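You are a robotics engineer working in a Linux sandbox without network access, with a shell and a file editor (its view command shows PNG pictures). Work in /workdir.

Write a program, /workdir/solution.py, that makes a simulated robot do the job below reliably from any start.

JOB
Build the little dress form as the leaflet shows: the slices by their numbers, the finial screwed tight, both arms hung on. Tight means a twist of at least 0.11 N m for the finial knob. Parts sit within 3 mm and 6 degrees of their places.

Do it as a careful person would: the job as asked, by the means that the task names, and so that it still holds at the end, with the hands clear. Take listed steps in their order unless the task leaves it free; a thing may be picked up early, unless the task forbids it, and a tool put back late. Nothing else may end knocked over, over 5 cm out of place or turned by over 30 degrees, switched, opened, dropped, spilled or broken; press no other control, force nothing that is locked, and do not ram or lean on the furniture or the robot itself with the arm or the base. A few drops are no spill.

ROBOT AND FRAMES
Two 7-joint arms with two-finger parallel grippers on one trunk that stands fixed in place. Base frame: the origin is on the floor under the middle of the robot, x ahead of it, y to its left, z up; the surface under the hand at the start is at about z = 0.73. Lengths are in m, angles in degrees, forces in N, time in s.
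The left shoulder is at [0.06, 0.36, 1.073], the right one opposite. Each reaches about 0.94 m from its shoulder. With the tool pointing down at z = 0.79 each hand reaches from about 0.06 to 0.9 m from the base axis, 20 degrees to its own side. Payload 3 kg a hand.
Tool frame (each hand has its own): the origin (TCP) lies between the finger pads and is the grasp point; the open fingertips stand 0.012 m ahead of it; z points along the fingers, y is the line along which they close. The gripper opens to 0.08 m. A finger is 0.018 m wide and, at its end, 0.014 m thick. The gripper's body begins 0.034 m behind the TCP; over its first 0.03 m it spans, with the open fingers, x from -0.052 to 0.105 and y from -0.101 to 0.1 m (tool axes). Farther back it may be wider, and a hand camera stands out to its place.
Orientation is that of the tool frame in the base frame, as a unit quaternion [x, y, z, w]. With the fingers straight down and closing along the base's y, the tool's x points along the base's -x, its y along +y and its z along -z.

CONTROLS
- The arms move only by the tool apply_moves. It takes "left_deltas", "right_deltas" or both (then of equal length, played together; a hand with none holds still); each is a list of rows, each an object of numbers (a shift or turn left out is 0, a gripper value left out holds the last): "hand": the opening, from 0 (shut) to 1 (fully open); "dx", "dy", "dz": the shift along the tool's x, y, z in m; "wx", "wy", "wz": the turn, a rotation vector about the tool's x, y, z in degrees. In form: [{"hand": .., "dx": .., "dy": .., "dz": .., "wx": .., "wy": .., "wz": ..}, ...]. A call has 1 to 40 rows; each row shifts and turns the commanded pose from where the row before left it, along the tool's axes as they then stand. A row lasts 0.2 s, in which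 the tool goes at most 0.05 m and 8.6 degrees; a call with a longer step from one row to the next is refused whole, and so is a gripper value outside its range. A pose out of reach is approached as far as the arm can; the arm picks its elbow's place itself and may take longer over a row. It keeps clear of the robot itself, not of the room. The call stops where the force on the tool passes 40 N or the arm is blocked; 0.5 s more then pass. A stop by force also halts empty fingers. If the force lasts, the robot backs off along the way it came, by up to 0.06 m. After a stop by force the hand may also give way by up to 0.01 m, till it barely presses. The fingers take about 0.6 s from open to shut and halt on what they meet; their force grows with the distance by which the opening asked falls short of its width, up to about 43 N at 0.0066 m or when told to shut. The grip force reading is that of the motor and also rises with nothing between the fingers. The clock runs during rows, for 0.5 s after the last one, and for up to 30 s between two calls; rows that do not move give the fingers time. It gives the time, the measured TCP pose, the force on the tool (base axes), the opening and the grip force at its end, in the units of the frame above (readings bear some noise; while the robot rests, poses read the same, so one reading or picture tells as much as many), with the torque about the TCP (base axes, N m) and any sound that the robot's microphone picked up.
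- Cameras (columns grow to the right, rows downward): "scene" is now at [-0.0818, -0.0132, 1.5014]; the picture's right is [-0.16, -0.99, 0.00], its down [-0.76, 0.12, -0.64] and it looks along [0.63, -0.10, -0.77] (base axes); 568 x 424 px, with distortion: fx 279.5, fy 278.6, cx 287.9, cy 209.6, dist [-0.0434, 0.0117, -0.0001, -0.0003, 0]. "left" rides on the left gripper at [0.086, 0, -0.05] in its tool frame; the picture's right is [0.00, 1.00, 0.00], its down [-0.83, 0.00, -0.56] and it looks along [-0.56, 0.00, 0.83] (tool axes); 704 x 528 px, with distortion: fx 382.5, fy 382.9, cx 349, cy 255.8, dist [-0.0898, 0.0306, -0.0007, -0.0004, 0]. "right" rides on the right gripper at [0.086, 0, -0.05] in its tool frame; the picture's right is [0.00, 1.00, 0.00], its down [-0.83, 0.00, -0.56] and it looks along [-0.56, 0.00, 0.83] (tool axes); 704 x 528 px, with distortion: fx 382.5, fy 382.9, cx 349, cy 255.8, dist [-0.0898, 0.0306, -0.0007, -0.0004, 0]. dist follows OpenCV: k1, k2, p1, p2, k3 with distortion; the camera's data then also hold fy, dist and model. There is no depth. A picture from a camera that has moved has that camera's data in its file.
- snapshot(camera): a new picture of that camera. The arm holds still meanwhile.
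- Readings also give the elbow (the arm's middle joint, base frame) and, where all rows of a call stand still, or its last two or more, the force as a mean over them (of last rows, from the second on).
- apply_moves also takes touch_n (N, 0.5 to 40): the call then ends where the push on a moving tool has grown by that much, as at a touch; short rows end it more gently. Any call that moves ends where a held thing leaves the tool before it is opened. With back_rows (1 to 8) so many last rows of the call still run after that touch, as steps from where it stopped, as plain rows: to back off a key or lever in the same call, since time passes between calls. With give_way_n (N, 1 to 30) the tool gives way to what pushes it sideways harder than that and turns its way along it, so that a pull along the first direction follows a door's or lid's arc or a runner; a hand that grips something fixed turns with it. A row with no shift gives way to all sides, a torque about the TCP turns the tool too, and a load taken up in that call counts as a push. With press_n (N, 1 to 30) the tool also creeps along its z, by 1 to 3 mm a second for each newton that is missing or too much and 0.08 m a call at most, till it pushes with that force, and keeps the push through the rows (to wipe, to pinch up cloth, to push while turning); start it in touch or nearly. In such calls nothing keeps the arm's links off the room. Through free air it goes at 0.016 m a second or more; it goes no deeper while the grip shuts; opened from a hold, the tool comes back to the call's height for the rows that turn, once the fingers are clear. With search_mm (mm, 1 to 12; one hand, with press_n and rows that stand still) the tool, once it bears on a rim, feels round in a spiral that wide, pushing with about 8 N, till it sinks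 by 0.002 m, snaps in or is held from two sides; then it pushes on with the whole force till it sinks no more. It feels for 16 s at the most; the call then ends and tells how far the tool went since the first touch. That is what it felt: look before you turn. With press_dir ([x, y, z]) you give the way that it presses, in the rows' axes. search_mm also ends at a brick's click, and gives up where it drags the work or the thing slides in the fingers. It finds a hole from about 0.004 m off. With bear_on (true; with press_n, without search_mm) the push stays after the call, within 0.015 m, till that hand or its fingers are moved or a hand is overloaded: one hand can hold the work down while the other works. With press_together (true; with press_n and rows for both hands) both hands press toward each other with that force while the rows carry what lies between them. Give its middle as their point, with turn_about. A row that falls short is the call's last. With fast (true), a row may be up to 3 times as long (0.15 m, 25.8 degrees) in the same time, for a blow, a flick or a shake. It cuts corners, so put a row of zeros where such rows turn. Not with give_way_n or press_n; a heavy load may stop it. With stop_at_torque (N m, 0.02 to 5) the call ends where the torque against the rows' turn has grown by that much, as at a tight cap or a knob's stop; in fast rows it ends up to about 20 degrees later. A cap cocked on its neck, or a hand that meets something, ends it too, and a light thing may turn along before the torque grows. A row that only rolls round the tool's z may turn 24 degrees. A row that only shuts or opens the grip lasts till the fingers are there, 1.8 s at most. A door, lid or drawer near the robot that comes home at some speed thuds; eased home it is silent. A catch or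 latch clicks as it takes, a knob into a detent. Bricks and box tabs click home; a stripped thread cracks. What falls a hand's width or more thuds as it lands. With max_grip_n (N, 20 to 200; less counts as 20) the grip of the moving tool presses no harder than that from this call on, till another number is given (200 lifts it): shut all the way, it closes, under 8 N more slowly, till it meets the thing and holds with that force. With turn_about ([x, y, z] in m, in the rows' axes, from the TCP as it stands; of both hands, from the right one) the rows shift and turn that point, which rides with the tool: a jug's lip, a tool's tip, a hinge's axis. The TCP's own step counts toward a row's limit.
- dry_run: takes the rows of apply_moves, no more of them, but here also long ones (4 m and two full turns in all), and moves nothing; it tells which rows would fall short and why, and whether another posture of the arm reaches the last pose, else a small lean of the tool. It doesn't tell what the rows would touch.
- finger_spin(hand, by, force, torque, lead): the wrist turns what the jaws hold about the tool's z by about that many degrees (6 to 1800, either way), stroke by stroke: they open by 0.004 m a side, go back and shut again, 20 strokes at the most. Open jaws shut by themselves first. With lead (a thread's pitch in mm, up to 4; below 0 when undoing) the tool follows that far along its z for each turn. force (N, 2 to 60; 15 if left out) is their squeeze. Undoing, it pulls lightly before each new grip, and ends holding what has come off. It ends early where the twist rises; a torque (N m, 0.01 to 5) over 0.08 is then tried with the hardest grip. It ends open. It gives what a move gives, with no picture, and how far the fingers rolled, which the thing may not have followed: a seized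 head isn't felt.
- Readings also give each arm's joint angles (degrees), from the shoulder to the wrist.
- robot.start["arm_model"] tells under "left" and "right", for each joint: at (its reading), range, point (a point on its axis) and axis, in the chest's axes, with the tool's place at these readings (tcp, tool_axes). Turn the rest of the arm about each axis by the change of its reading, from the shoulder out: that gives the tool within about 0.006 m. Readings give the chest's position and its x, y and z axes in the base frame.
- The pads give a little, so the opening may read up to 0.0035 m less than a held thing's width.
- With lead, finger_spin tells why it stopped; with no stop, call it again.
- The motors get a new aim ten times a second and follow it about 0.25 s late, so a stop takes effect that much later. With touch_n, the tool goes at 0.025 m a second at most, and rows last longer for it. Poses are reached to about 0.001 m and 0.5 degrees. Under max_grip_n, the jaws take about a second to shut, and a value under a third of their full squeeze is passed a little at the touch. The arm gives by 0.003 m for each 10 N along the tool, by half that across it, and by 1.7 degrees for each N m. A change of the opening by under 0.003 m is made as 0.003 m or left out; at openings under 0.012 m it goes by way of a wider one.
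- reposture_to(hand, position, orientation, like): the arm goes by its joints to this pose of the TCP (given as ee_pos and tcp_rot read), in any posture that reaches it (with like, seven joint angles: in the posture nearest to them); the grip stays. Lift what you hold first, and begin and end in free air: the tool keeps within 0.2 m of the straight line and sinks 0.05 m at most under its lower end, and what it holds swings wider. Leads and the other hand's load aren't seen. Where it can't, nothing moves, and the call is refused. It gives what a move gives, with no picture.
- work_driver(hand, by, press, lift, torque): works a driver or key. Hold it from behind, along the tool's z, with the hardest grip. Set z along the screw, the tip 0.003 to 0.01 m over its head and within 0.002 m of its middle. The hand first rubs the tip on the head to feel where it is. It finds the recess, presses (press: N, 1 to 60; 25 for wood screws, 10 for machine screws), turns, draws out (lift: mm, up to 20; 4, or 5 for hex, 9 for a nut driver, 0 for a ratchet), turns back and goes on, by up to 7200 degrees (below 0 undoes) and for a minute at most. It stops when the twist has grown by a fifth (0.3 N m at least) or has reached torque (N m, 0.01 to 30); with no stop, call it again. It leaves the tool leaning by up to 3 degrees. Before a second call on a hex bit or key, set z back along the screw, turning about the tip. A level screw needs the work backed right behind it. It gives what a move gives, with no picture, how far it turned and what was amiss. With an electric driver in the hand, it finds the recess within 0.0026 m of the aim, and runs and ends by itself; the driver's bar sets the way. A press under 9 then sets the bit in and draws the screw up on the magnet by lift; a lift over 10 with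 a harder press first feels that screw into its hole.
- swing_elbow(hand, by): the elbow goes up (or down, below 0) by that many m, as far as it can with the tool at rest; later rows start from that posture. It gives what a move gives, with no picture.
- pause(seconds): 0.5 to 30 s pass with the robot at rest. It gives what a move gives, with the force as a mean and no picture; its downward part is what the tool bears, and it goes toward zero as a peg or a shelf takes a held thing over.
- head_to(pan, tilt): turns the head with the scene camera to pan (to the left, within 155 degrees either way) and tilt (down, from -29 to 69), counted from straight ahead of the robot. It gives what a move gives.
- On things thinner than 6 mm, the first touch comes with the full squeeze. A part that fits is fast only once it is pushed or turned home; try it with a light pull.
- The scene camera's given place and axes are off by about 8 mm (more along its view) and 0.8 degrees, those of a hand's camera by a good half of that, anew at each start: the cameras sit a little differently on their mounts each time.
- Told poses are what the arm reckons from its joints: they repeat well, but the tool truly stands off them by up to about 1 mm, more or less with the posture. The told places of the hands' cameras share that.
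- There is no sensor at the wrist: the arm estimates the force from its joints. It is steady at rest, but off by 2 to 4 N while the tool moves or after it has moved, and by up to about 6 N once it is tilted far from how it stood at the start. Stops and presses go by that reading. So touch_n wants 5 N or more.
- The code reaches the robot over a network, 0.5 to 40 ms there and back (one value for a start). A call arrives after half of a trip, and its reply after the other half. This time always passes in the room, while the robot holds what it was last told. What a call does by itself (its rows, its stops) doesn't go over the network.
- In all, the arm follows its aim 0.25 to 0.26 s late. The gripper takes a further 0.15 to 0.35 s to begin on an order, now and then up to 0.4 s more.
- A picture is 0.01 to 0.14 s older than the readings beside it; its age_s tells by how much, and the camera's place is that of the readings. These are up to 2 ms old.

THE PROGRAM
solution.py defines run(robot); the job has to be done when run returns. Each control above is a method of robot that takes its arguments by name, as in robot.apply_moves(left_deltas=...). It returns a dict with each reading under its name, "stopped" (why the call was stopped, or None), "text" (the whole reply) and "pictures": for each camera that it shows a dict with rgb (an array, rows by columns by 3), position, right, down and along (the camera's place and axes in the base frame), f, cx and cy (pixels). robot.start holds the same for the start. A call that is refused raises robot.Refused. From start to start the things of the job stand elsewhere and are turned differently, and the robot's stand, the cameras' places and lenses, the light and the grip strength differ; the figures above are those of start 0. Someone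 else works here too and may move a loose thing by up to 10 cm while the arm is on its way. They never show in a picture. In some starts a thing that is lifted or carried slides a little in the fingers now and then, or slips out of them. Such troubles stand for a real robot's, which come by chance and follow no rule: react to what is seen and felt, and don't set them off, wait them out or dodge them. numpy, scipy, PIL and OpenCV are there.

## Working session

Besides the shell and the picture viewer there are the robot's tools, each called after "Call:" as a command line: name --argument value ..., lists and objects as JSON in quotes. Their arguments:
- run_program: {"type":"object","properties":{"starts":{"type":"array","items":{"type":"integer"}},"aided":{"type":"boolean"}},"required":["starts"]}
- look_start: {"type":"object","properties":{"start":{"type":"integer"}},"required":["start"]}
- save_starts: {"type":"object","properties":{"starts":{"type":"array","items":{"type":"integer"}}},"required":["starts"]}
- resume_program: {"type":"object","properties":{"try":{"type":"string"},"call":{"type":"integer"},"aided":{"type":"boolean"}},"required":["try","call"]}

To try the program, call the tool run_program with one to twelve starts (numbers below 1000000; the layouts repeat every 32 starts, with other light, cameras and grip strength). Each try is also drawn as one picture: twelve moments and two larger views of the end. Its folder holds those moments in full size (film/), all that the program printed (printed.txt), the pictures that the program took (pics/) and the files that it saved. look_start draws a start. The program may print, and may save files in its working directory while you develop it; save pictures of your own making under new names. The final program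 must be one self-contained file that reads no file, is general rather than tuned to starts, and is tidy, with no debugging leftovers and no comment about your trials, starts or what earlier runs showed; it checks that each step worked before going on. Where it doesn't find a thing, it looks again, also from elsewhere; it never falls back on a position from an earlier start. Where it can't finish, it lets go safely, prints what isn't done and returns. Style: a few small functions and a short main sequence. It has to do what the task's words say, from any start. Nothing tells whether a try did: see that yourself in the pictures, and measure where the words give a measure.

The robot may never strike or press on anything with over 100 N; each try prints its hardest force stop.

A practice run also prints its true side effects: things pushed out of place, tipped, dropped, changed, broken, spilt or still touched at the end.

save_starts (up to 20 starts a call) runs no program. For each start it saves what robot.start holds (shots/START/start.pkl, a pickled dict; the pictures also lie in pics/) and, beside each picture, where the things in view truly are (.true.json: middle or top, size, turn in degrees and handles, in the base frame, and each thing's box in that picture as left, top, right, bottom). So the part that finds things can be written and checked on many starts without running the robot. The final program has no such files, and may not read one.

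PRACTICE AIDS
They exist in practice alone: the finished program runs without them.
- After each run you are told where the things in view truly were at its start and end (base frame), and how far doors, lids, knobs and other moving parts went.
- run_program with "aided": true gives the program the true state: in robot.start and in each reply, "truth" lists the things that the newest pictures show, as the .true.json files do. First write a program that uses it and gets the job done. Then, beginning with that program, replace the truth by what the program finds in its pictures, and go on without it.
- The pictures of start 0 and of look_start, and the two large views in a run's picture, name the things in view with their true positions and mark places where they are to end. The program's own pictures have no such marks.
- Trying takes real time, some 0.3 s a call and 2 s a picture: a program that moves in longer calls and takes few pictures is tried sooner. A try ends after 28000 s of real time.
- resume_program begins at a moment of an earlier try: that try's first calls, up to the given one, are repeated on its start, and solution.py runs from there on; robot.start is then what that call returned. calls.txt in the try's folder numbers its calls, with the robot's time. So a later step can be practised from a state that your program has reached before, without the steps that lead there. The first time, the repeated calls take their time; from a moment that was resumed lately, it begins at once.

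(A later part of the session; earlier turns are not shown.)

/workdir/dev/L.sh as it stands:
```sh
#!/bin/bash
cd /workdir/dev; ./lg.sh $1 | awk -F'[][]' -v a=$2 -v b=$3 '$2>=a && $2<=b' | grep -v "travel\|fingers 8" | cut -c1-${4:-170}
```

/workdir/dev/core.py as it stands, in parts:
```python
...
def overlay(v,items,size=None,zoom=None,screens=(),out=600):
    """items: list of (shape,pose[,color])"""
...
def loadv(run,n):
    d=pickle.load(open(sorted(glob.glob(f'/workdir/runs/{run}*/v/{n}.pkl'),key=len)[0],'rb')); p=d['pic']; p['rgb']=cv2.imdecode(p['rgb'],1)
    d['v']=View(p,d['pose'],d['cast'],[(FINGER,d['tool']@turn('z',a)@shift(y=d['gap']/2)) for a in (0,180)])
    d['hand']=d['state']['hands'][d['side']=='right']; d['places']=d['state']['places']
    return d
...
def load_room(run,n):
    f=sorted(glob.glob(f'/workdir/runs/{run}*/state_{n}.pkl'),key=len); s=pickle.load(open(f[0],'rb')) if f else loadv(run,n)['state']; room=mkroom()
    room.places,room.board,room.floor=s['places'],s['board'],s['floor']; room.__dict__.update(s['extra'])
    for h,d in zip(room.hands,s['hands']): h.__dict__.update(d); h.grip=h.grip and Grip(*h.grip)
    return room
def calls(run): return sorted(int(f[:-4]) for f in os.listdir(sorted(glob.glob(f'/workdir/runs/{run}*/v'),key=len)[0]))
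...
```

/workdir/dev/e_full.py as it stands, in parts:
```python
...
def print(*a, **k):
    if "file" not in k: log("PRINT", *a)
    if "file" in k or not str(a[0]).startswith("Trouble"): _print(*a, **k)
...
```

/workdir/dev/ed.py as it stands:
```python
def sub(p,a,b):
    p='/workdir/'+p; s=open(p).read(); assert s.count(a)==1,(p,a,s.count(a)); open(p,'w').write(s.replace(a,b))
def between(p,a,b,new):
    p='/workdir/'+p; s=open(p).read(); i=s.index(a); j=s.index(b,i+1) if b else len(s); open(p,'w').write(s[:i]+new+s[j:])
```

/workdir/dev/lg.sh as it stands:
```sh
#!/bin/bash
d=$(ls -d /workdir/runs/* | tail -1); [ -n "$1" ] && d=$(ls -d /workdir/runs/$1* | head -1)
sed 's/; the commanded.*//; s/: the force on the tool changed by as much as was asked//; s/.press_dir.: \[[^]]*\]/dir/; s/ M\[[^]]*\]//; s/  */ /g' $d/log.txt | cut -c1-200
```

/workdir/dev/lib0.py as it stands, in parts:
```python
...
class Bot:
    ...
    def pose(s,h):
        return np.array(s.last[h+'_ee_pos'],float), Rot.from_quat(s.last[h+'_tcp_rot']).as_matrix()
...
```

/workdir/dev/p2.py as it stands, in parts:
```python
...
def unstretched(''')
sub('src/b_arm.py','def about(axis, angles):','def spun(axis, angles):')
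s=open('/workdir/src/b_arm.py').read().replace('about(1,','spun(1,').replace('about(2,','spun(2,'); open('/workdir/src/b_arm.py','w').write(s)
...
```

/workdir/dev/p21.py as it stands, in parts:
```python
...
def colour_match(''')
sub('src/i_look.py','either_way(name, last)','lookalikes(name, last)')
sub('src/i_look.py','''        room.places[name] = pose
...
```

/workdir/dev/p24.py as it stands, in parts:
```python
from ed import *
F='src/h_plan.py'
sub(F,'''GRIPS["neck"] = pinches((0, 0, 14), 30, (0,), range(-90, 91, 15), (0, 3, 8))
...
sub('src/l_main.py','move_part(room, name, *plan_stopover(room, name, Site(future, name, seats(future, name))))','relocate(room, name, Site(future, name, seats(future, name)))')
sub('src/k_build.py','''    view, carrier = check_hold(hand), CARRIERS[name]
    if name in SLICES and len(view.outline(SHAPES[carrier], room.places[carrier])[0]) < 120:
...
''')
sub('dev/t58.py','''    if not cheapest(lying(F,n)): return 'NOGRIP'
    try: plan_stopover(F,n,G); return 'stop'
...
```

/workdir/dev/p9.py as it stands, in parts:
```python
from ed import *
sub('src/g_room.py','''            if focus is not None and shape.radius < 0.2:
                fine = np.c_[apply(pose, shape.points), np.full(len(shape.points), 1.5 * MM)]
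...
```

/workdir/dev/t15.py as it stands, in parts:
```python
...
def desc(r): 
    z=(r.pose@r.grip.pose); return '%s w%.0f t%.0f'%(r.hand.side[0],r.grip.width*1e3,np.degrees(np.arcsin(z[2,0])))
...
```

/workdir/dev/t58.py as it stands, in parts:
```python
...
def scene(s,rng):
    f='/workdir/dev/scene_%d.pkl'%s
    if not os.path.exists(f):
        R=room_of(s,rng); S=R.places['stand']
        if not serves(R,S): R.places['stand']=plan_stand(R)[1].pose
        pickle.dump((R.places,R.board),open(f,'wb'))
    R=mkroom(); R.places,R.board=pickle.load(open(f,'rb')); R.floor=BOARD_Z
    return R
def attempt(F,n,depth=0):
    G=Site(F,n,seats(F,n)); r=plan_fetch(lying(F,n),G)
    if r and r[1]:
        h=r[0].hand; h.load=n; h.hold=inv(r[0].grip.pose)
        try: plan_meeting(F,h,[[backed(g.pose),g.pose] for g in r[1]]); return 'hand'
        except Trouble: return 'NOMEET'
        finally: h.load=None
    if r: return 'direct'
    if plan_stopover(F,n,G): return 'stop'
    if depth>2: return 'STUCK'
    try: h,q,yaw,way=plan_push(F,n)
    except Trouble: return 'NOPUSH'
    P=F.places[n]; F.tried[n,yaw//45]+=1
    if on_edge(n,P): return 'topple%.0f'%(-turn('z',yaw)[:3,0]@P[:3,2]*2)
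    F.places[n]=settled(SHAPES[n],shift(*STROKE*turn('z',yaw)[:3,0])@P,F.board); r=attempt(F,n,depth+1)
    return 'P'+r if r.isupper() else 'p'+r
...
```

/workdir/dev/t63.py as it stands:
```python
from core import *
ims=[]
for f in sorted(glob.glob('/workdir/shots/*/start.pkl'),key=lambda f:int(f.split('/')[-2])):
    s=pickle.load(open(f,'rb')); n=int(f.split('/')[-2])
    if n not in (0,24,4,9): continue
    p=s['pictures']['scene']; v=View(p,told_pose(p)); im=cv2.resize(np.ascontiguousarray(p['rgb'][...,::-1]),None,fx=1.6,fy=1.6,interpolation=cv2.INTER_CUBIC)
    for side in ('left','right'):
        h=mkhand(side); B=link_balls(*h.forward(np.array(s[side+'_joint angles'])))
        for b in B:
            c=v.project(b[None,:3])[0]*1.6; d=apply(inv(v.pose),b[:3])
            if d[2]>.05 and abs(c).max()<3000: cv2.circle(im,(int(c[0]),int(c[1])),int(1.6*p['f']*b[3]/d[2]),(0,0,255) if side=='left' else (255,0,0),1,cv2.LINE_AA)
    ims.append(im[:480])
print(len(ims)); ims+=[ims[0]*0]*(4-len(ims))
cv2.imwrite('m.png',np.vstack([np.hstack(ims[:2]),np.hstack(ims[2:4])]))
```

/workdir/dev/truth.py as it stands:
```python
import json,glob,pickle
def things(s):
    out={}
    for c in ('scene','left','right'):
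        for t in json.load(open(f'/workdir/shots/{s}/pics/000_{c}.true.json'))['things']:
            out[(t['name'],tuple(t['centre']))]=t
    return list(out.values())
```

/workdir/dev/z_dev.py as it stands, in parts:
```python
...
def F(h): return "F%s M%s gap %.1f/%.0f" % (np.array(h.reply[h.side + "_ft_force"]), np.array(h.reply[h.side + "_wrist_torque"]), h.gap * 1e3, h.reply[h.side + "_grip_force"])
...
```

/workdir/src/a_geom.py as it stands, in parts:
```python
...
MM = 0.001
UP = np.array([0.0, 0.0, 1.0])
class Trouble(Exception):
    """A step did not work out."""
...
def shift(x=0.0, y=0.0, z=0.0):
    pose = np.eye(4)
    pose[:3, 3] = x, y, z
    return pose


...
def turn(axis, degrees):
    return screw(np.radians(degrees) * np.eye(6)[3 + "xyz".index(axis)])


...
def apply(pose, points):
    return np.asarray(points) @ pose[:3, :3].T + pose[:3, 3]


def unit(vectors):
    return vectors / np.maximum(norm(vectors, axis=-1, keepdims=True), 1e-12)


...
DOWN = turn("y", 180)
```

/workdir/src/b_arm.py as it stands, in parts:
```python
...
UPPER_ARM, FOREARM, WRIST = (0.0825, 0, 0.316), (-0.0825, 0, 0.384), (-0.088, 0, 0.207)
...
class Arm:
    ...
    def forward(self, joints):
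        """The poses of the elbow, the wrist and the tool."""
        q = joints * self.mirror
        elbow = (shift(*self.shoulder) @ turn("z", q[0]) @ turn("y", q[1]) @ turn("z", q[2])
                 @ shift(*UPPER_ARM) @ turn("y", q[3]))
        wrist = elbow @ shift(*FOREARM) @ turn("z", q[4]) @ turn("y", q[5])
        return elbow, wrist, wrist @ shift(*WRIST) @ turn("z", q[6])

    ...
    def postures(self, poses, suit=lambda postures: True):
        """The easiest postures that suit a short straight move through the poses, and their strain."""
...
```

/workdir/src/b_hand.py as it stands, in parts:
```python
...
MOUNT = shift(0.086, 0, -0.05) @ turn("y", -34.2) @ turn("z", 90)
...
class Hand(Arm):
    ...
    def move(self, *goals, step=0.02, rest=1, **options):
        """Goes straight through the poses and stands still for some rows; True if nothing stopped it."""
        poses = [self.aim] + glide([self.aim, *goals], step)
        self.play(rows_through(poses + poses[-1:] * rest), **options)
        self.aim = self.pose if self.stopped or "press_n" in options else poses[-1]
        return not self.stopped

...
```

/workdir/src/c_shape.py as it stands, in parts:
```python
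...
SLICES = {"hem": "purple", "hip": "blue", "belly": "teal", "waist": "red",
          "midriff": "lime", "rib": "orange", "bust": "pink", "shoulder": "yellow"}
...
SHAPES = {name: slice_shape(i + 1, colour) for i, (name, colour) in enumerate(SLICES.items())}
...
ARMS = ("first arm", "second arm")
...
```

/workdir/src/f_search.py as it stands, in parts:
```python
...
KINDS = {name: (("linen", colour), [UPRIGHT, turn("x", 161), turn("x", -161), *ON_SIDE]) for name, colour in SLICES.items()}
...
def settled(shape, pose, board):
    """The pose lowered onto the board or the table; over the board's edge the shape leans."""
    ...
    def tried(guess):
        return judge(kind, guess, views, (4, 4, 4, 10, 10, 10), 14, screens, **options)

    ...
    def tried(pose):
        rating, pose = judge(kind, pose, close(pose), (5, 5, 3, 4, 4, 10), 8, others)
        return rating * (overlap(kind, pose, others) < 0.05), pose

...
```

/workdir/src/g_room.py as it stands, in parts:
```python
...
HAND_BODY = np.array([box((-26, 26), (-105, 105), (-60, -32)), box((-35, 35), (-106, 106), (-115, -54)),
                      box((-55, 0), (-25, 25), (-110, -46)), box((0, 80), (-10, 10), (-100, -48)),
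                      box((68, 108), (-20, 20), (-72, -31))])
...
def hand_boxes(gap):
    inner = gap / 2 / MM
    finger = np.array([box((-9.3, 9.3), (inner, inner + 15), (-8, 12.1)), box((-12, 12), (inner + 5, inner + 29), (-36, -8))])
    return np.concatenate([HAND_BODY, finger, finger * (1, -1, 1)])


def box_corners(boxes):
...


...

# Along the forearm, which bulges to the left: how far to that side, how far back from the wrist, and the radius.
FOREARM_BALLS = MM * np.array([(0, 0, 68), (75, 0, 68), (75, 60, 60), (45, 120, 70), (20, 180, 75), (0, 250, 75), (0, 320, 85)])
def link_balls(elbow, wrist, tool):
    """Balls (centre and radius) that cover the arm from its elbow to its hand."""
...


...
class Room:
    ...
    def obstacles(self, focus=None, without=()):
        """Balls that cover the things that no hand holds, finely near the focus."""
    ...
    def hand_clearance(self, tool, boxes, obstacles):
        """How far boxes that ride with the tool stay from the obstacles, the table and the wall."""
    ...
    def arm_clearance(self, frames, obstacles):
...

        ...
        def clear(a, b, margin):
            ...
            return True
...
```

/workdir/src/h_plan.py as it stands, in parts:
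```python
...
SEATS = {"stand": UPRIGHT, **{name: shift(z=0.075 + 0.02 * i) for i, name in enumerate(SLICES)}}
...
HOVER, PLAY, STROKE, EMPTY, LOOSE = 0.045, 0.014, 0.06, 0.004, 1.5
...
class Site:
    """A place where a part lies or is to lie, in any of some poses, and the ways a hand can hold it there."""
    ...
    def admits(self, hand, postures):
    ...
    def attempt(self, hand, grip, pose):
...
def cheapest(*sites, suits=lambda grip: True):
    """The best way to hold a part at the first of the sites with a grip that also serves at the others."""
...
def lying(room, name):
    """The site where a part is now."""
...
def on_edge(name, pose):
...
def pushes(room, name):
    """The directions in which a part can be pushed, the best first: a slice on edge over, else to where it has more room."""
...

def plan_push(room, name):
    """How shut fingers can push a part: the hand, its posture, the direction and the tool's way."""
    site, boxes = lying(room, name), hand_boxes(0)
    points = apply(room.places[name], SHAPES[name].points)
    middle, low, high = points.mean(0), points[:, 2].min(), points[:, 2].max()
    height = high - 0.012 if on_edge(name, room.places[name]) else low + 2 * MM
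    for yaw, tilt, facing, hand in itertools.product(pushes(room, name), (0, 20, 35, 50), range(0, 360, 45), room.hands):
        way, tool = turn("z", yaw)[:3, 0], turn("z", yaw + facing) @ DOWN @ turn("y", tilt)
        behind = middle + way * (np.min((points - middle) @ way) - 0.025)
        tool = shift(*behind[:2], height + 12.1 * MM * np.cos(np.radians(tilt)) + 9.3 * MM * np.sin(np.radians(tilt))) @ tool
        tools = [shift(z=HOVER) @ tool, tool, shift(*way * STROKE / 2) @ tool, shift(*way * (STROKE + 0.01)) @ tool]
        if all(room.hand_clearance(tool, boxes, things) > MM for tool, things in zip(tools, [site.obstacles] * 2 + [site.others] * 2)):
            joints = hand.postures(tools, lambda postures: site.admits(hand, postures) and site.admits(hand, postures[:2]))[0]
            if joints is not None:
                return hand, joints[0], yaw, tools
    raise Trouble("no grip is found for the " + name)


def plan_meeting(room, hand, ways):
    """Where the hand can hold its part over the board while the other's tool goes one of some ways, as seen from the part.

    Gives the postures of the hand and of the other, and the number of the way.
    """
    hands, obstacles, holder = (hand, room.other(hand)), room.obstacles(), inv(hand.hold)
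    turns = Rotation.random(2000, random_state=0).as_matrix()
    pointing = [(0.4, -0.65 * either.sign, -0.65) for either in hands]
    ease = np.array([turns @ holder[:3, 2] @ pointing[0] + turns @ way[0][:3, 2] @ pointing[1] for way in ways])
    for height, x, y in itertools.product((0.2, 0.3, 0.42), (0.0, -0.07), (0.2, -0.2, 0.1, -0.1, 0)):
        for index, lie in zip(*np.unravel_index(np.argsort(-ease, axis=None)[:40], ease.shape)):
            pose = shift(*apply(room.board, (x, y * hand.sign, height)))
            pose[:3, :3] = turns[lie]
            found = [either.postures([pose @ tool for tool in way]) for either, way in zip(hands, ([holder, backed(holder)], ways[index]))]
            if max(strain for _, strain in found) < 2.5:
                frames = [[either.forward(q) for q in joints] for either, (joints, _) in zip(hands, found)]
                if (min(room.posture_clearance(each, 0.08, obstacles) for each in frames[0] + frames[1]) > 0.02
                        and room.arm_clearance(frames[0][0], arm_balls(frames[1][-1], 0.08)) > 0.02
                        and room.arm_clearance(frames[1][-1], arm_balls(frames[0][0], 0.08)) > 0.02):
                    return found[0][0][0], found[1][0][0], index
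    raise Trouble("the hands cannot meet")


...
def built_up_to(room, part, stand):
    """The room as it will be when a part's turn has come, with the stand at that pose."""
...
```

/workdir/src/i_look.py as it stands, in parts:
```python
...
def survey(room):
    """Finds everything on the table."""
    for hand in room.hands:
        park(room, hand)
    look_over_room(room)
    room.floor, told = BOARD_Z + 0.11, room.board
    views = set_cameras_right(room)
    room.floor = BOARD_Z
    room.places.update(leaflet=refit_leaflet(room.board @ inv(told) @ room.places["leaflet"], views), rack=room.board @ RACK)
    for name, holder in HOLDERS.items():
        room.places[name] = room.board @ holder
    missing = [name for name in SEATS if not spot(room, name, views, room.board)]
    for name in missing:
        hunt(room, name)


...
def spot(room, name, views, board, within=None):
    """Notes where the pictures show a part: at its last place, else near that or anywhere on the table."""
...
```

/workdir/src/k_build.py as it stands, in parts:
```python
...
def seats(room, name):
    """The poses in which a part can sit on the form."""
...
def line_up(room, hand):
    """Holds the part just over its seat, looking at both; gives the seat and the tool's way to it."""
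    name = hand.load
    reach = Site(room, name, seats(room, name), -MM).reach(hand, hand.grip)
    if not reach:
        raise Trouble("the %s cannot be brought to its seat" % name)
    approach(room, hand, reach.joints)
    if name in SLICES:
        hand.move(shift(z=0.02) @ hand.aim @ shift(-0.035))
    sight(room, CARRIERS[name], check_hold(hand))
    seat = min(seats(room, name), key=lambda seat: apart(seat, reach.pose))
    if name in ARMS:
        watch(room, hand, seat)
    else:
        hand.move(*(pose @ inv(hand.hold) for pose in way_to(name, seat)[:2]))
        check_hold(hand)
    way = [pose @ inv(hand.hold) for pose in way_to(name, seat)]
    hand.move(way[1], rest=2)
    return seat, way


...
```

View /workdir/dev/m.png

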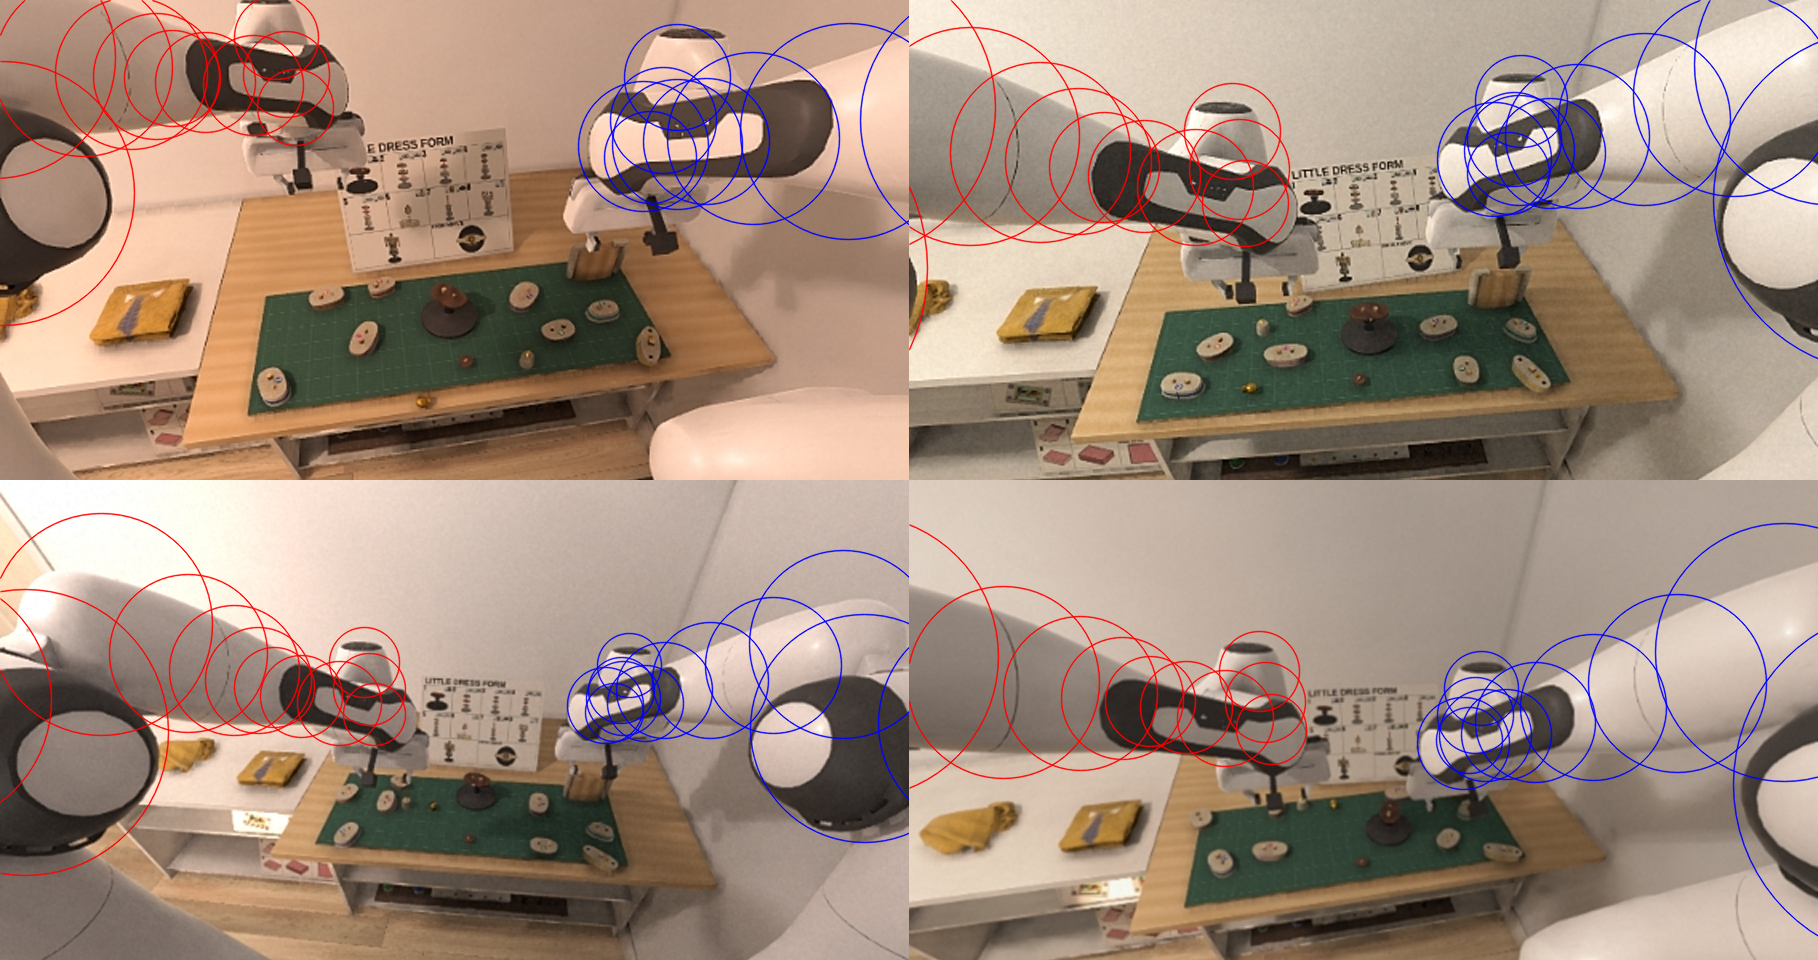

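```bash
cd /workdir/dev; python3 - <<'E'
from ed import *
sub('src/b_arm.py','''        """The poses of the elbow, the wrist and the tool."""''','''        """The poses of the elbow, the wrist (mirrored with the arm) and the tool."""''')
sub('src/b_arm.py','''        return elbow, wrist, wrist @ shift(*WRIST)''','''        return elbow, wrist * (1, -self.sign, 1, 1), wrist @ shift(*WRIST)''')
sub('src/g_room.py','which bulges to the left:','which bulges to one side:')
sub('src/i_look.py','''    missing = [name for name in SEATS if not spot(room, name, views, room.board)]
    for name in missing:
''','''    doubtful = [name for name in SEATS if not spot(room, name, views, room.board) or name == "finial"]
    for name in doubtful:
''')
E
python3 t63.py; cat > t62.py <<'E'
from t15 import *
R=load_room('043_start24',371); h=R.hands[0]; print(h.joints,R.arm_clearance(h.forward(h.joints),R.obstacles()))
B=link_balls(*h.forward(h.joints)); O=R.obstacles(); print(((cdist(B[:,:3],O[:,:3])-O[:,3]).min(1)-B[:,3])*1e3)
for run,N in (('043_start20','finial'),('043_start24','neck')):
    C=calls(run); R=load_room(run,C[-1]); L=lying(R,N); r=cheapest(L); print(N,r and desc(r[0]))
    try: print(plan_push(R,N)[1:3])
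    except Trouble as e: print(e)
E
python3 t62.py; ./L.sh 043_start19 440 466 200 | grep -v "judge.* 0\.0"; ./L.sh 043_start22 415 470 200 | grep -v "judge.* 0\.0"
```

```text
4
[24.1 61.7  1.5 61.9 -1.3 55.1 -3.9] -0.025193705621771284
[273.55 309.76  39.82 -25.19  14.91  60.46 114.71 182.84 234.15  57.73  55.44  76.4 ]
finial None
no grip is found for the finial
neck l w30 t15
(array([-15.65,  68.02,  44.87,  83.88,  19.62,  21.79,  86.64]), 240)
[442] refit disc 0.66 s 1.000 [ 0.23 -0.3 -0.38 -0.5 0.83 0.04] T [ 0.6 0.3 -0.7] yaw 135.6 tilt 1.0/0
[442] SEATED disc True
[442] MARK done real 925
[442] STEP ['mounting the finial'] t 606
[442] TAKE finial right w22 tilt -18 cost 2.77
[447] search finial 0.72 T [ 0.5 0.5 -0.1] yaw -96.0 tilt 73.5/90
[448] fingers 36 {} F[-0.4 -2.7 1.3] gap 36.3/0
[449] move r {} err [-0.3 0.09 0.09 -0.05 0.27 0.16] F[-1.3 -1. 0.6] gap 36.3/0
[450] move r {'touch_n': 8} err [ 0.2 0.19 0.49 -0.05 0.27 0.16] F[0.2 0. 1.9] gap 36.3/0
[451] fingers 0 {'max_grip_n': 30} F[0.1 0. 1.8] gap 21.4/27
[452] move r {} err [-0.2 0.19 0.09 0.04 0.22 -0.01] F[-1. -1.9 -1.9] gap 21.4/26
[454] refit finial 0.66 s 0.992 [-0.03 0.21 -0.29 0.03 0.04 -0.07] T [0.2 0.8 0.1] yaw 82.8 tilt 73.5/90
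[454] hold [0.26 0.21 0.64 0.29 0.01 0.09]
[460] refit finial 0.74 s 0.998 [ 0.23 0.05 0.27 0.05 0.02 -0.17] T [ 0.6 1. -0.6] yaw 9.5 tilt 0.4/17
[460] hold [ 0.39 0.27 0.79 0.29 -0.04 0.11]
[460] PRINT Trouble: the neck is not seen on the form
[462] fingers 0 {} F[ 1.1 0. -1. ] gap 21.4/26
[462] PUT [ 0.54 -0.16 0.75] right w22 tilt -18 cost 1.79
[416] refit finial 0.70 s 1.004 [ 0.55 0.17 0.21 0.07 -0.26 0.01] T [-1.6 0.1 -0.1] yaw 176.0 tilt 11.9/11
[416] hold [ 0.26 -0.14 -1.35 -3.06 12.12 -2.11]
[417] move r {} err [-0.02 0.26 -0.75 -0.12 -0.19 -0.17] F[ 1.3 -0.2 -0.5] gap 20.7/33
[419] refit finial 0.65 s 1.006 [ 0.47 0.13 0.24 0.03 -0.53 -0.01] T [-1.3 0.5 -0.1] yaw 175.2 tilt 0.8/1
[419] hold [ 0.19 -0.13 -1.29 -3.04 11.98 -2.14]
[420] move r {} err [ 0.06 0.39 -0.62 -0.12 -0.33 -0.16] F[ 1.3 -0.2 -0.5] gap 20.7/33
[421] apply_moves stopped in row 13 (right hand)
[421] move r {'touch_n': 6} err [ 0.06 0.99 4.58 -0.08 0.19 -0.1 ] F[ 2.6 -1. 2.5] gap 20.7/33
[422] apply_moves right hand out of reach, approached as far as the arm can: row 4 (row 4: joint 6 at its end (1 is at the shoulder); short by 0.0 m and 0.0 degrees) | the right tool went since the fi
[422] move r {'press_n': 10, 'search_mm': 2, dir} err [ 0. 0. 0. 0. -0. 0.] F[-1.3 0.2 7. ] gap 20.7/33
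[422] HEIGHT [0.1 0.6 1.8]
[423] move r {} err [ 0.46 -0.41 -3.12 0.12 -0.04 0.27] F[ 0.2 -0.5 -0.9] gap 20.7/32
[426] refit finial 0.73 s 1.003 [ 0.3 0.09 0.44 -0.66 1.68 0.38] T [-1.3 -0.2 0.6] yaw 175.6 tilt 13.7/13
[426] hold [-0.27 -0.14 -1.47 -3.01 12.95 -2.21]
[427] move r {} err [ 0.21 0.21 -0.63 -0.01 0.12 0.08] F[1.9 0.7 0.4] gap 20.7/33
[429] refit finial 0.71 s 1.005 [ 0.32 0.09 0.11 -0.24 0.5 0.38] T [-1.3 0.3 -0.1] yaw 175.7 tilt 0.7/0
[429] hold [-0.37 -0.13 -1.38 -3. 13.24 -2.26]
[430] move r {} err [ 0.33 0.35 -0.69 -0.18 -0.09 0.05] F[ 1.9 -0.6 1.8] gap 20.7/32
[431] move r {'touch_n': 6} err [ 0.53 1.35 8.51 -0.2 0.96 -0.57] F[0.4 0.4 3.2] gap 20.7/34
[432] apply_moves right hand out of reach, approached as far as the arm can: row 2, 3, 4 (row 2: joint 6 at its end (1 is at the shoulder); short by 0.0 m and 0.0 degrees)
[432] move r {'press_n': 10, 'search_mm': 2, dir} err [ 0. 0. 0. 0. -0. 0.] F[-0.4 0.9 1.9] gap 20.7/33
[432] HEIGHT [0.2 2.3 4. ]
[433] move r {} err [-0.57 -0.85 -1.89 0.09 0. -0.19] F[ 1.8 -1.1 -1.6] gap 20.7/33
[436] refit finial 0.74 s 1.003 [ 0.19 0.06 0.03 -0.09 0.61 0.3 ] T [-1.8 -0.3 0.3] yaw 175.6 tilt 13.7/13
[436] hold [-0.46 -0.13 -1.33 -3.03 13.56 -2.25]
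[437] move r {} err [ 0.58 0.45 0.15 -0.37 0.17 -0.16] F[ 0.9 -0.7 2.3] gap 20.7/33
[439] refit finial 0.68 s 1.005 [ 0.18 0.04 0.06 -0.05 0.01 0.36] T [-1.5 -0.4 -0.3] yaw 175.6 tilt 0.4/0
[439] hold [-0.49 -0.13 -1.28 -3.03 13.59 -2.29]
[440] move r {} err [ 0.63 0.46 0.15 -0.4 0.19 -0.14] F[ 0.9 -0.6 2.3] gap 20.7/33
[441] move r {'touch_n': 6} err [ 0.93 1.76 9.25 -0.36 1.28 -0.43] F[0.7 1.2 1.3] gap 20.7/33
[442] apply_moves right hand out of reach, approached as far as the arm can: row 1, 2, 3, 4 (row 1: joint 6 at its end (1 is at the shoulder); short by 0.0 m and 0.0 degrees)
[442] move r {'press_n': 10, 'search_mm': 2, dir} err [ 0. 0. 0. -0. -0. -0.] F[0.8 1.3 1.5] gap 20.7/33
[442] HEIGHT [0.9 1.8 7.2]
[443] apply_moves right hand out of reach, approached as far as the arm can: row 1 (row 1: joint 6 at its end (1 is at the shoulder); short by 0.009 m and 1.0 degrees)
[443] move r {} err [ 0.63 1.76 -32.75 -0.37 0.7 -0.08] F[ 1.2 -0.3 1. ] gap 20.7/33
[443] PRINT Trouble: the finial does not find its way in
[445] fingers 0 {} F[ 1.2 -0.2 1.2] gap 20.7/33
[445] PUT [0.53 0.04 0.75] right w22 tilt 28 cost 2.03
[451] refit finial 0.69 s 1.003 [-0.17 0.04 0.45 0.3 -0.47 0.03] T [-1.1 -0.1 2.4] yaw -175.4 tilt 90.9/91
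[451] hold [-0.38 -0.11 -1.37 -3.04 13.33 -2.31]
[452] move r {} err [-0.02 -0.15 -0.27 0.14 -0.23 0.08] F[-0.2 -0.3 1.3] gap 20.7/33
[453] apply_moves stopped in row 3 (right hand)
[453] move r {'touch_n': 6} err [-0.02 0.25 2.88 0.14 -0.23 0.08] F[0.2 0.9 3.3] gap 20.7/33
[454] fingers 36 {} F[0. 1. 3.3] gap 35.9/0
[455] move r {} err [-0.02 -0.05 0.13 0.14 0.24 0.08] F[0.9 1.1 0.6] gap 35.9/0
[459] HUNT finial
[469] judge finial 0.69 [ 0.69 -0.12 0.2 -0.11 2.45 1.61] T [ 1. -0.3 0.2] yaw 91.2 tilt 80.5/90
[469] search finial 0.76 T [ 0.7 -0.3 0.4] yaw 89.1 tilt 88.5/90
[469] TAKE finial left w22 tilt 39 cost 2.54
```

View /workdir/dev/m.png

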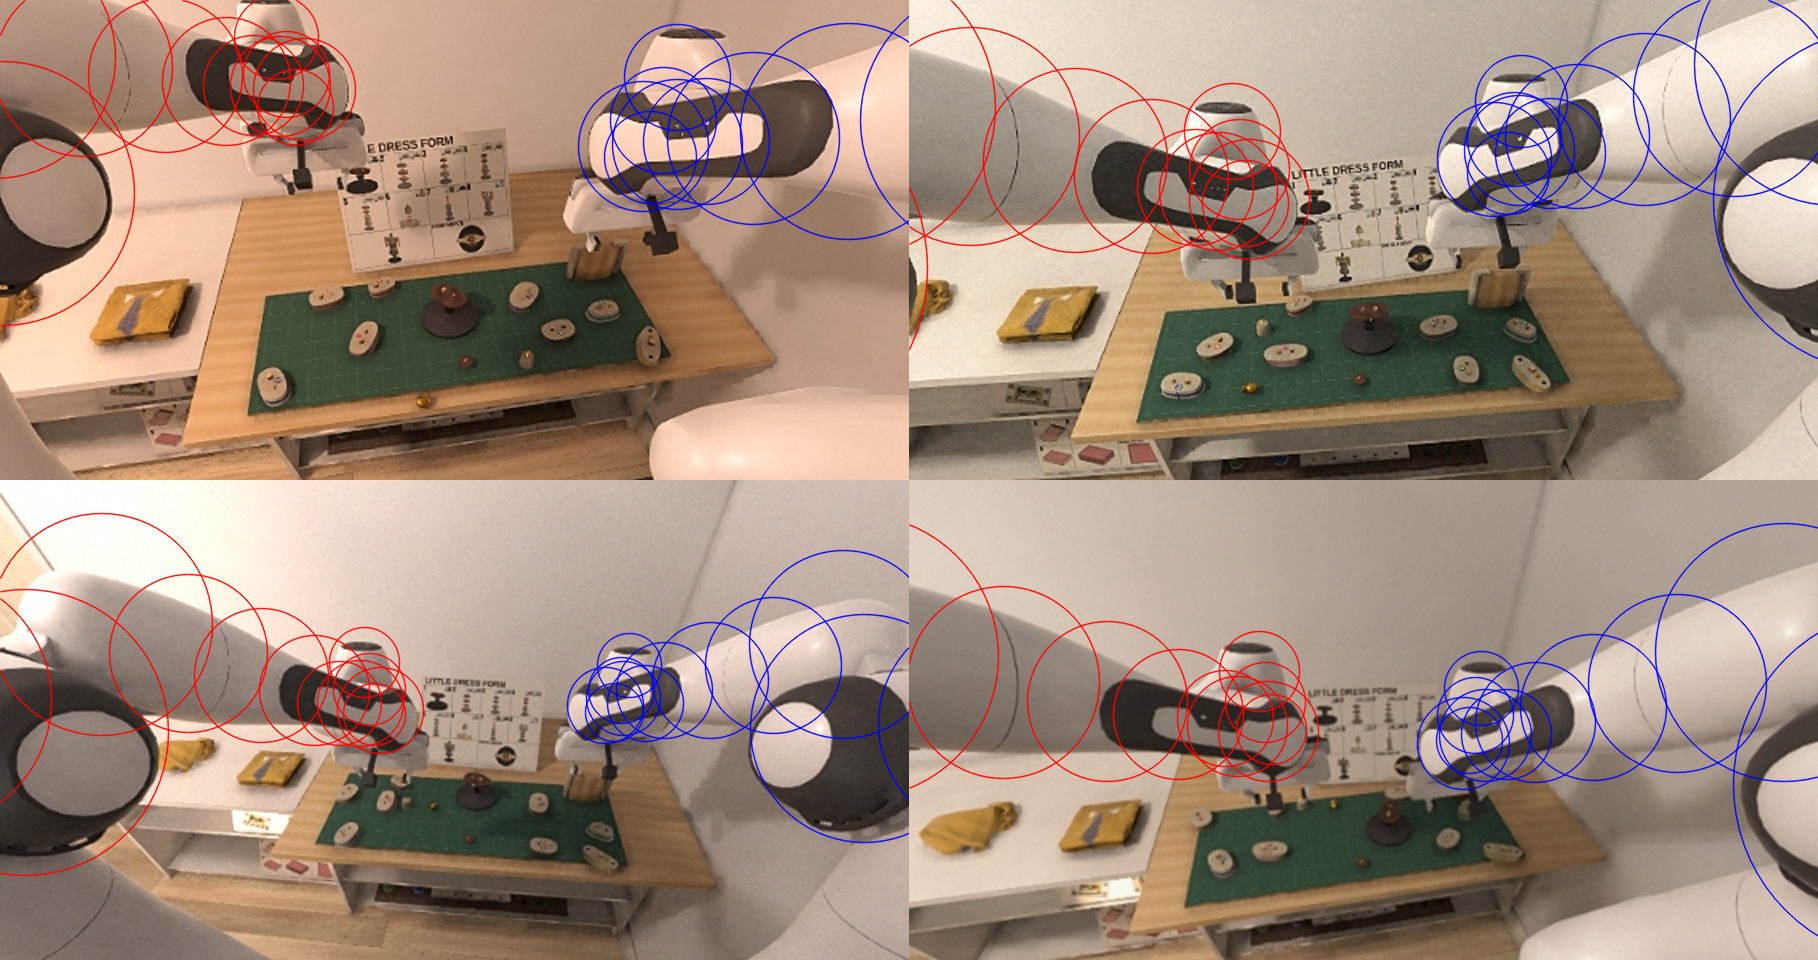

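```bash
cd /workdir/dev; ./L.sh 043_start19 460 460 200;./L.sh 041_start16 846 846 200; cat > t62.py <<'E'
from t15 import *
ims=[]
for run,n in (('043_start19',460),('041_start16',846)):
    d=loadv(run,n); v=d['v']; ims.append(overlay(v,[(SHAPES[k],d['places'][k],c) for k,c in (('neck',(0,255,255)),('disc',(0,0,255)),('shoulder',(255,255,0)))],size=330))
    print(inv(v.pose)[:3]@d['places']['neck'][:,3],v.pose[:3,2],d['hand']['load'],d['tool'][:3,2])
cv2.imwrite('m.png',np.hstack(ims))
E
python3 t62.py
```

```text
[460] judge finial 0.72 [ 0.19 0.04 0.03 -0.01 0.05 -0.01] T [ 0.5 1. -0.8] yaw 9.7 tilt 0.3/17
[460] refit finial 0.74 s 0.998 [ 0.23 0.05 0.27 0.05 0.02 -0.17] T [ 0.6 1. -0.6] yaw 9.5 tilt 0.4/17
[460] hold [ 0.39 0.27 0.79 0.29 -0.04 0.11]
[460] judge neck 0.00 [ 0. 0. 0. 0. 0. -0.] T [-0.6 0.6 0.2] yaw -89.4 tilt 0.0/0
[460] PRINT Trouble: the neck is not seen on the form
[846] judge finial 0.64 [ 0.09 0.01 0.11 -0.08 -0.01 -0. ] T [-0.2 0.9 1.8] yaw 93.7 tilt 1.3/13
[846] refit finial 0.66 s 1.009 [-0.06 0.23 0.95 -0.57 0.28 -0.03] T [-0.3 1.1 2.6] yaw 93.7 tilt 1.8/13
[846] hold [ 1.17 0.28 -0.53 -0.15 1.14 -0.47]
[846] judge neck 0.17 [ 0.54 -1.46 0.2 0. -0. 0. ] T [ 0.1 -1.6 0.3] yaw -177.3 tilt 0.0/0
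[846] PRINT Trouble: the neck is not seen on the form
[0.   0.08 0.18] [ 0.39  0.19 -0.9 ] finial [ 0.78  0.39 -0.5 ]
[-0.    0.11  0.16] [ 0.36 -0.62 -0.7 ] finial [ 0.49 -0.85 -0.17]
```

View /workdir/dev/m.png

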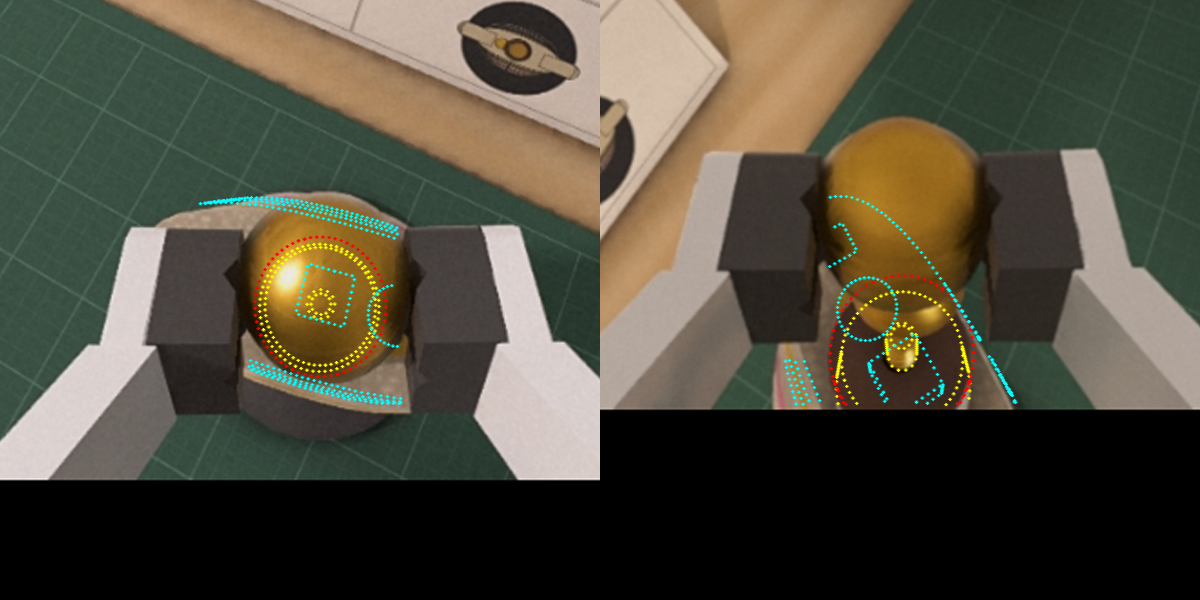

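```bash
cd /workdir/dev; python3 - <<'E'
from ed import *
sub('src/k_build.py','''    name = hand.load
    reach = Site(room, name, seats(room, name), -MM).reach(hand, hand.grip)
''','''    name = hand.load
    site = Site(room, name, seats(room, name), -MM)
    reach = site.reach(hand, hand.grip._replace(pose=inv(hand.hold))) or site.reach(hand, hand.grip)
''')
sub('src/k_build.py','''    if name in SLICES:
        hand.move(shift(z=0.02) @ hand.aim @ shift(-0.035))
''','''    if name not in ARMS:
        backward = unit((hand.aim @ MOUNT)[:3, 1] * (1, 1, 0))
        hand.move(shift(*0.035 * backward + 0.02 * UP) @ hand.aim)
''')
between('src/h_plan.py','def plan_push','def plan_meeting','''def plan_push(room, name):
    """How shut fingers can push a part: the hand, its posture, the direction and the tool's way."""
    site, boxes = lying(room, name), hand_boxes(0)
    points = apply(room.places[name], SHAPES[name].points)
    middle, low, high = points.mean(0), points[:, 2].min(), points[:, 2].max()
    height = high - 0.012 if on_edge(name, room.places[name]) else low + 2 * MM
    for yaw, stroke, tilt, facing in itertools.product(pushes(room, name), (STROKE, STROKE / 2), range(0, 61, 20), range(0, 360, 30)):
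        way, tool = turn("z", yaw)[:3, 0], turn("z", yaw + facing) @ DOWN @ turn("y", tilt)
        tips = apply(tool, box_corners(boxes[len(HAND_BODY)::2]))
        behind = middle + way * (np.min((points - middle) @ way) - np.max(tips @ way) - 5 * MM)
        tool = shift(*behind[:2], height - tips[:, 2].min()) @ tool
        tools = [shift(z=HOVER) @ tool, tool, shift(*way * stroke / 2) @ tool, shift(*way * (stroke + 5 * MM)) @ tool]
        if all(room.hand_clearance(tool, boxes, things) > MM for tool, things in zip(tools, [site.obstacles] * 2 + [site.others] * 2)):
            for hand in room.hands:
                joints = hand.postures(tools, lambda postures: site.admits(hand, postures) and site.admits(hand, postures[:2]))[0]
                if joints is not None:
                    return hand, joints[0], yaw, tools
    raise Trouble("no grip is found for the " + name)


''')
sub('dev/t58.py','''shift(*STROKE*turn('z',yaw)[:3,0])@P''','''shift(*(norm((way[-1]-way[1])[:3,3])-.005)*turn('z',yaw)[:3,0])@P''')
sub('dev/t58.py','if depth>2','if depth>5')
E
cat > t62.py <<'E'
from t58 import *
for run,N in (('043_start20','finial'),):
    C=calls(run); R=load_room(run,C[-1]); R.tried.clear(); t0=time.time()
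    print(attempt(R,N),time.time()-t0,R.tried,apply(inv(R.board),R.places[N][:3,3]))
E
python3 t62.py; cat > t64.py <<'E'
from t58 import *
n=sys.argv[1]; rest=KINDS[n][1][int(sys.argv[2])]; rng=np.random.default_rng(0)
for i in range(int(sys.argv[3])):
    s=(1,4,5,8,9,11,12,14,16,20,25,28)[i%12]; R=scene(s,np.random.default_rng(s)); F=built_up_to(R,n,R.places['stand']); F.tried=Counter()
    while True:
        d=turn('z',rng.uniform(-60,60))[:3,0]*rng.uniform(.08,.15)
        P=settled(SHAPES[n],shift(*R.places['stand'][:3,3]+d)@turn('z',rng.uniform(0,360))@rest@shift(*-SHAPES[n].middle),R.board)
        pts=apply(P,SHAPES[n].sparse); ob=F.obstacles(without=[n])
        if (cdist(pts,ob[:,:3])-ob[:,3]).min()>0: break
    F.places[n]=P; t0=time.time(); print(n,s,(d[:2]*1e3).round(),attempt(F,n),'%.0fs'%(time.time()-t0),flush=True)
E
rm -f scene_*.pkl; timeout 450 python3 t64.py finial 0 12
```

```text
NOPUSH 8.555783748626709 Counter() [ 0.14 -0.03  0.01]
finial 1 [95. 28.] NOPUSH 4s
finial 4 [  73. -116.] direct 0s
finial 5 [128.  29.] NOPUSH 3s
finial 8 [ 84. 108.] direct 0s
finial 9 [109. -88.] PNOPUSH 10s
finial 11 [100. -45.] direct 1s
finial 12 [ 90. -90.] stop 3s
finial 14 [104.  26.] NOPUSH 4s
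finial 16 [ 68. 108.] direct 1s
finial 20 [99. 41.] direct 0s
finial 25 [104.  52.] stop 3s
finial 28 [142.  -4.] NOPUSH 4s
```

```bash
cd /workdir/runs; for d in 03[4-9]* 04[03]*; do [ -f $d/log.txt ] && awk -v d=$d '/TAKE/{t=$0; n=0} /fingers|PRINT|PUT/{t=""} /search/{ if (t!="" && t !~ /finial/) print d, substr(t,1,40), "->", substr($0,1,70)}' $d/log.txt; done | head -20
```

```text
036_start0 [165] TAKE hip right w57 tilt -1 cost 5. -> [171]   search hip 0.53 T [ 0.4 -0.   0.3] yaw -0.5 tilt 161.2/161
036_start9 [46] TAKE stand right w55 tilt -30 cost  -> [53]   search stand 0.13 T [ 8.6 -8.5 -1.9] yaw -101.7 tilt 11.8/0
037_start0 [130] TAKE hip right w57 tilt -2 cost 5. -> [136]   search hip 0.49 T [ 0.4 -0.3  0.4] yaw -0.6 tilt 161.2/161
037_start2 [65] TAKE hem right w38 tilt -0 cost 0.9 -> [73]   search hem 0.83 T [-0.1  0.4 -1.1] yaw -0.6 tilt 0.1/0
037_start2 [547] TAKE second arm left w22 tilt -28  -> [552]   search second arm 0.00 
037_start6 [288] TAKE shoulder left w12 tilt 0 cost -> [293]   search shoulder 0.72 T [0.5 0.3 0.5] yaw 0.1 tilt 0.4/0
039_start14 [254] TAKE shoulder right w12 tilt 0 cos -> [261]   search shoulder 0.49 T [-0.2 -0.2 -0.5] yaw -0.5 tilt 0.9/0
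043_start19 [107] TAKE belly right w38 tilt 0 cost 0 -> [114]   search belly 0.77 T [ 0.  -0.  -0.2] yaw 0.4 tilt 0.1/0
```

```bash
cd /workdir/dev; cat > t62.py <<'E'
from t58 import *
def whypush(room,name):
    site, boxes = lying(room, name), hand_boxes(0); out=[]
    points = apply(room.places[name], SHAPES[name].points)
    middle, low, high = points.mean(0), points[:, 2].min(), points[:, 2].max(); height=low+.002; stroke=.03
    for yaw, tilt, facing in itertools.product(range(0,360,30), range(-60, 76, 15), range(0, 360, 15)):
        way, tool = turn("z", yaw)[:3, 0], turn("z", yaw + facing) @ DOWN @ turn("y", tilt)
        tips = apply(tool, box_corners(boxes[len(HAND_BODY)::2]))
        behind = middle + way * (np.min((points - middle) @ way) - np.max(tips @ way) - 5 * MM)
        tool = shift(*behind[:2], height - tips[:, 2].min()) @ tool
        tools = [shift(z=HOVER) @ tool, tool, shift(*way * stroke / 2) @ tool, shift(*way * (stroke + 5 * MM)) @ tool]
        if all(room.hand_clearance(tool, boxes, things) > MM for tool, things in zip(tools, [site.obstacles] * 2 + [site.others] * 2)):
            for hand in room.hands:
                c=[]
                hand.postures(tools, lambda P: c.append(min(room.arm_clearance(hand.forward(q),site.others) for q in P[[1,3]])))
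                out.append((round(max(c,default=-1)*1e3),hand.side,'push',yaw,'tool',(yaw+facing)%360,'tilt',tilt))
    print(len(out),sum(o[0]>-1000 for o in out)); [print(o) for o in sorted(out,reverse=True)[:14]]
run,N='043_start20','finial'
C=calls(run); R=load_room(run,C[-1]); R.tried.clear(); whypush(R,N)
E
python3 t62.py
```

```text
214 140
(-23, 'right', 'push', 90, 'tool', 315, 'tilt', 15)
(-23, 'right', 'push', 90, 'tool', 135, 'tilt', -15)
(-26, 'right', 'push', 120, 'tool', 195, 'tilt', 15)
(-28, 'right', 'push', 30, 'tool', 135, 'tilt', -15)
(-29, 'right', 'push', 30, 'tool', 120, 'tilt', -15)
(-30, 'right', 'push', 60, 'tool', 300, 'tilt', 15)
(-30, 'right', 'push', 60, 'tool', 120, 'tilt', -15)
(-33, 'right', 'push', 90, 'tool', 300, 'tilt', 15)
(-34, 'right', 'push', 60, 'tool', 135, 'tilt', -15)
(-37, 'right', 'push', 270, 'tool', 315, 'tilt', 15)
(-37, 'right', 'push', 90, 'tool', 120, 'tilt', -15)
(-40, 'right', 'push', 270, 'tool', 135, 'tilt', -15)
(-41, 'right', 'push', 90, 'tool', 30, 'tilt', 15)
(-42, 'right', 'push', 90, 'tool', 225, 'tilt', -15)
```

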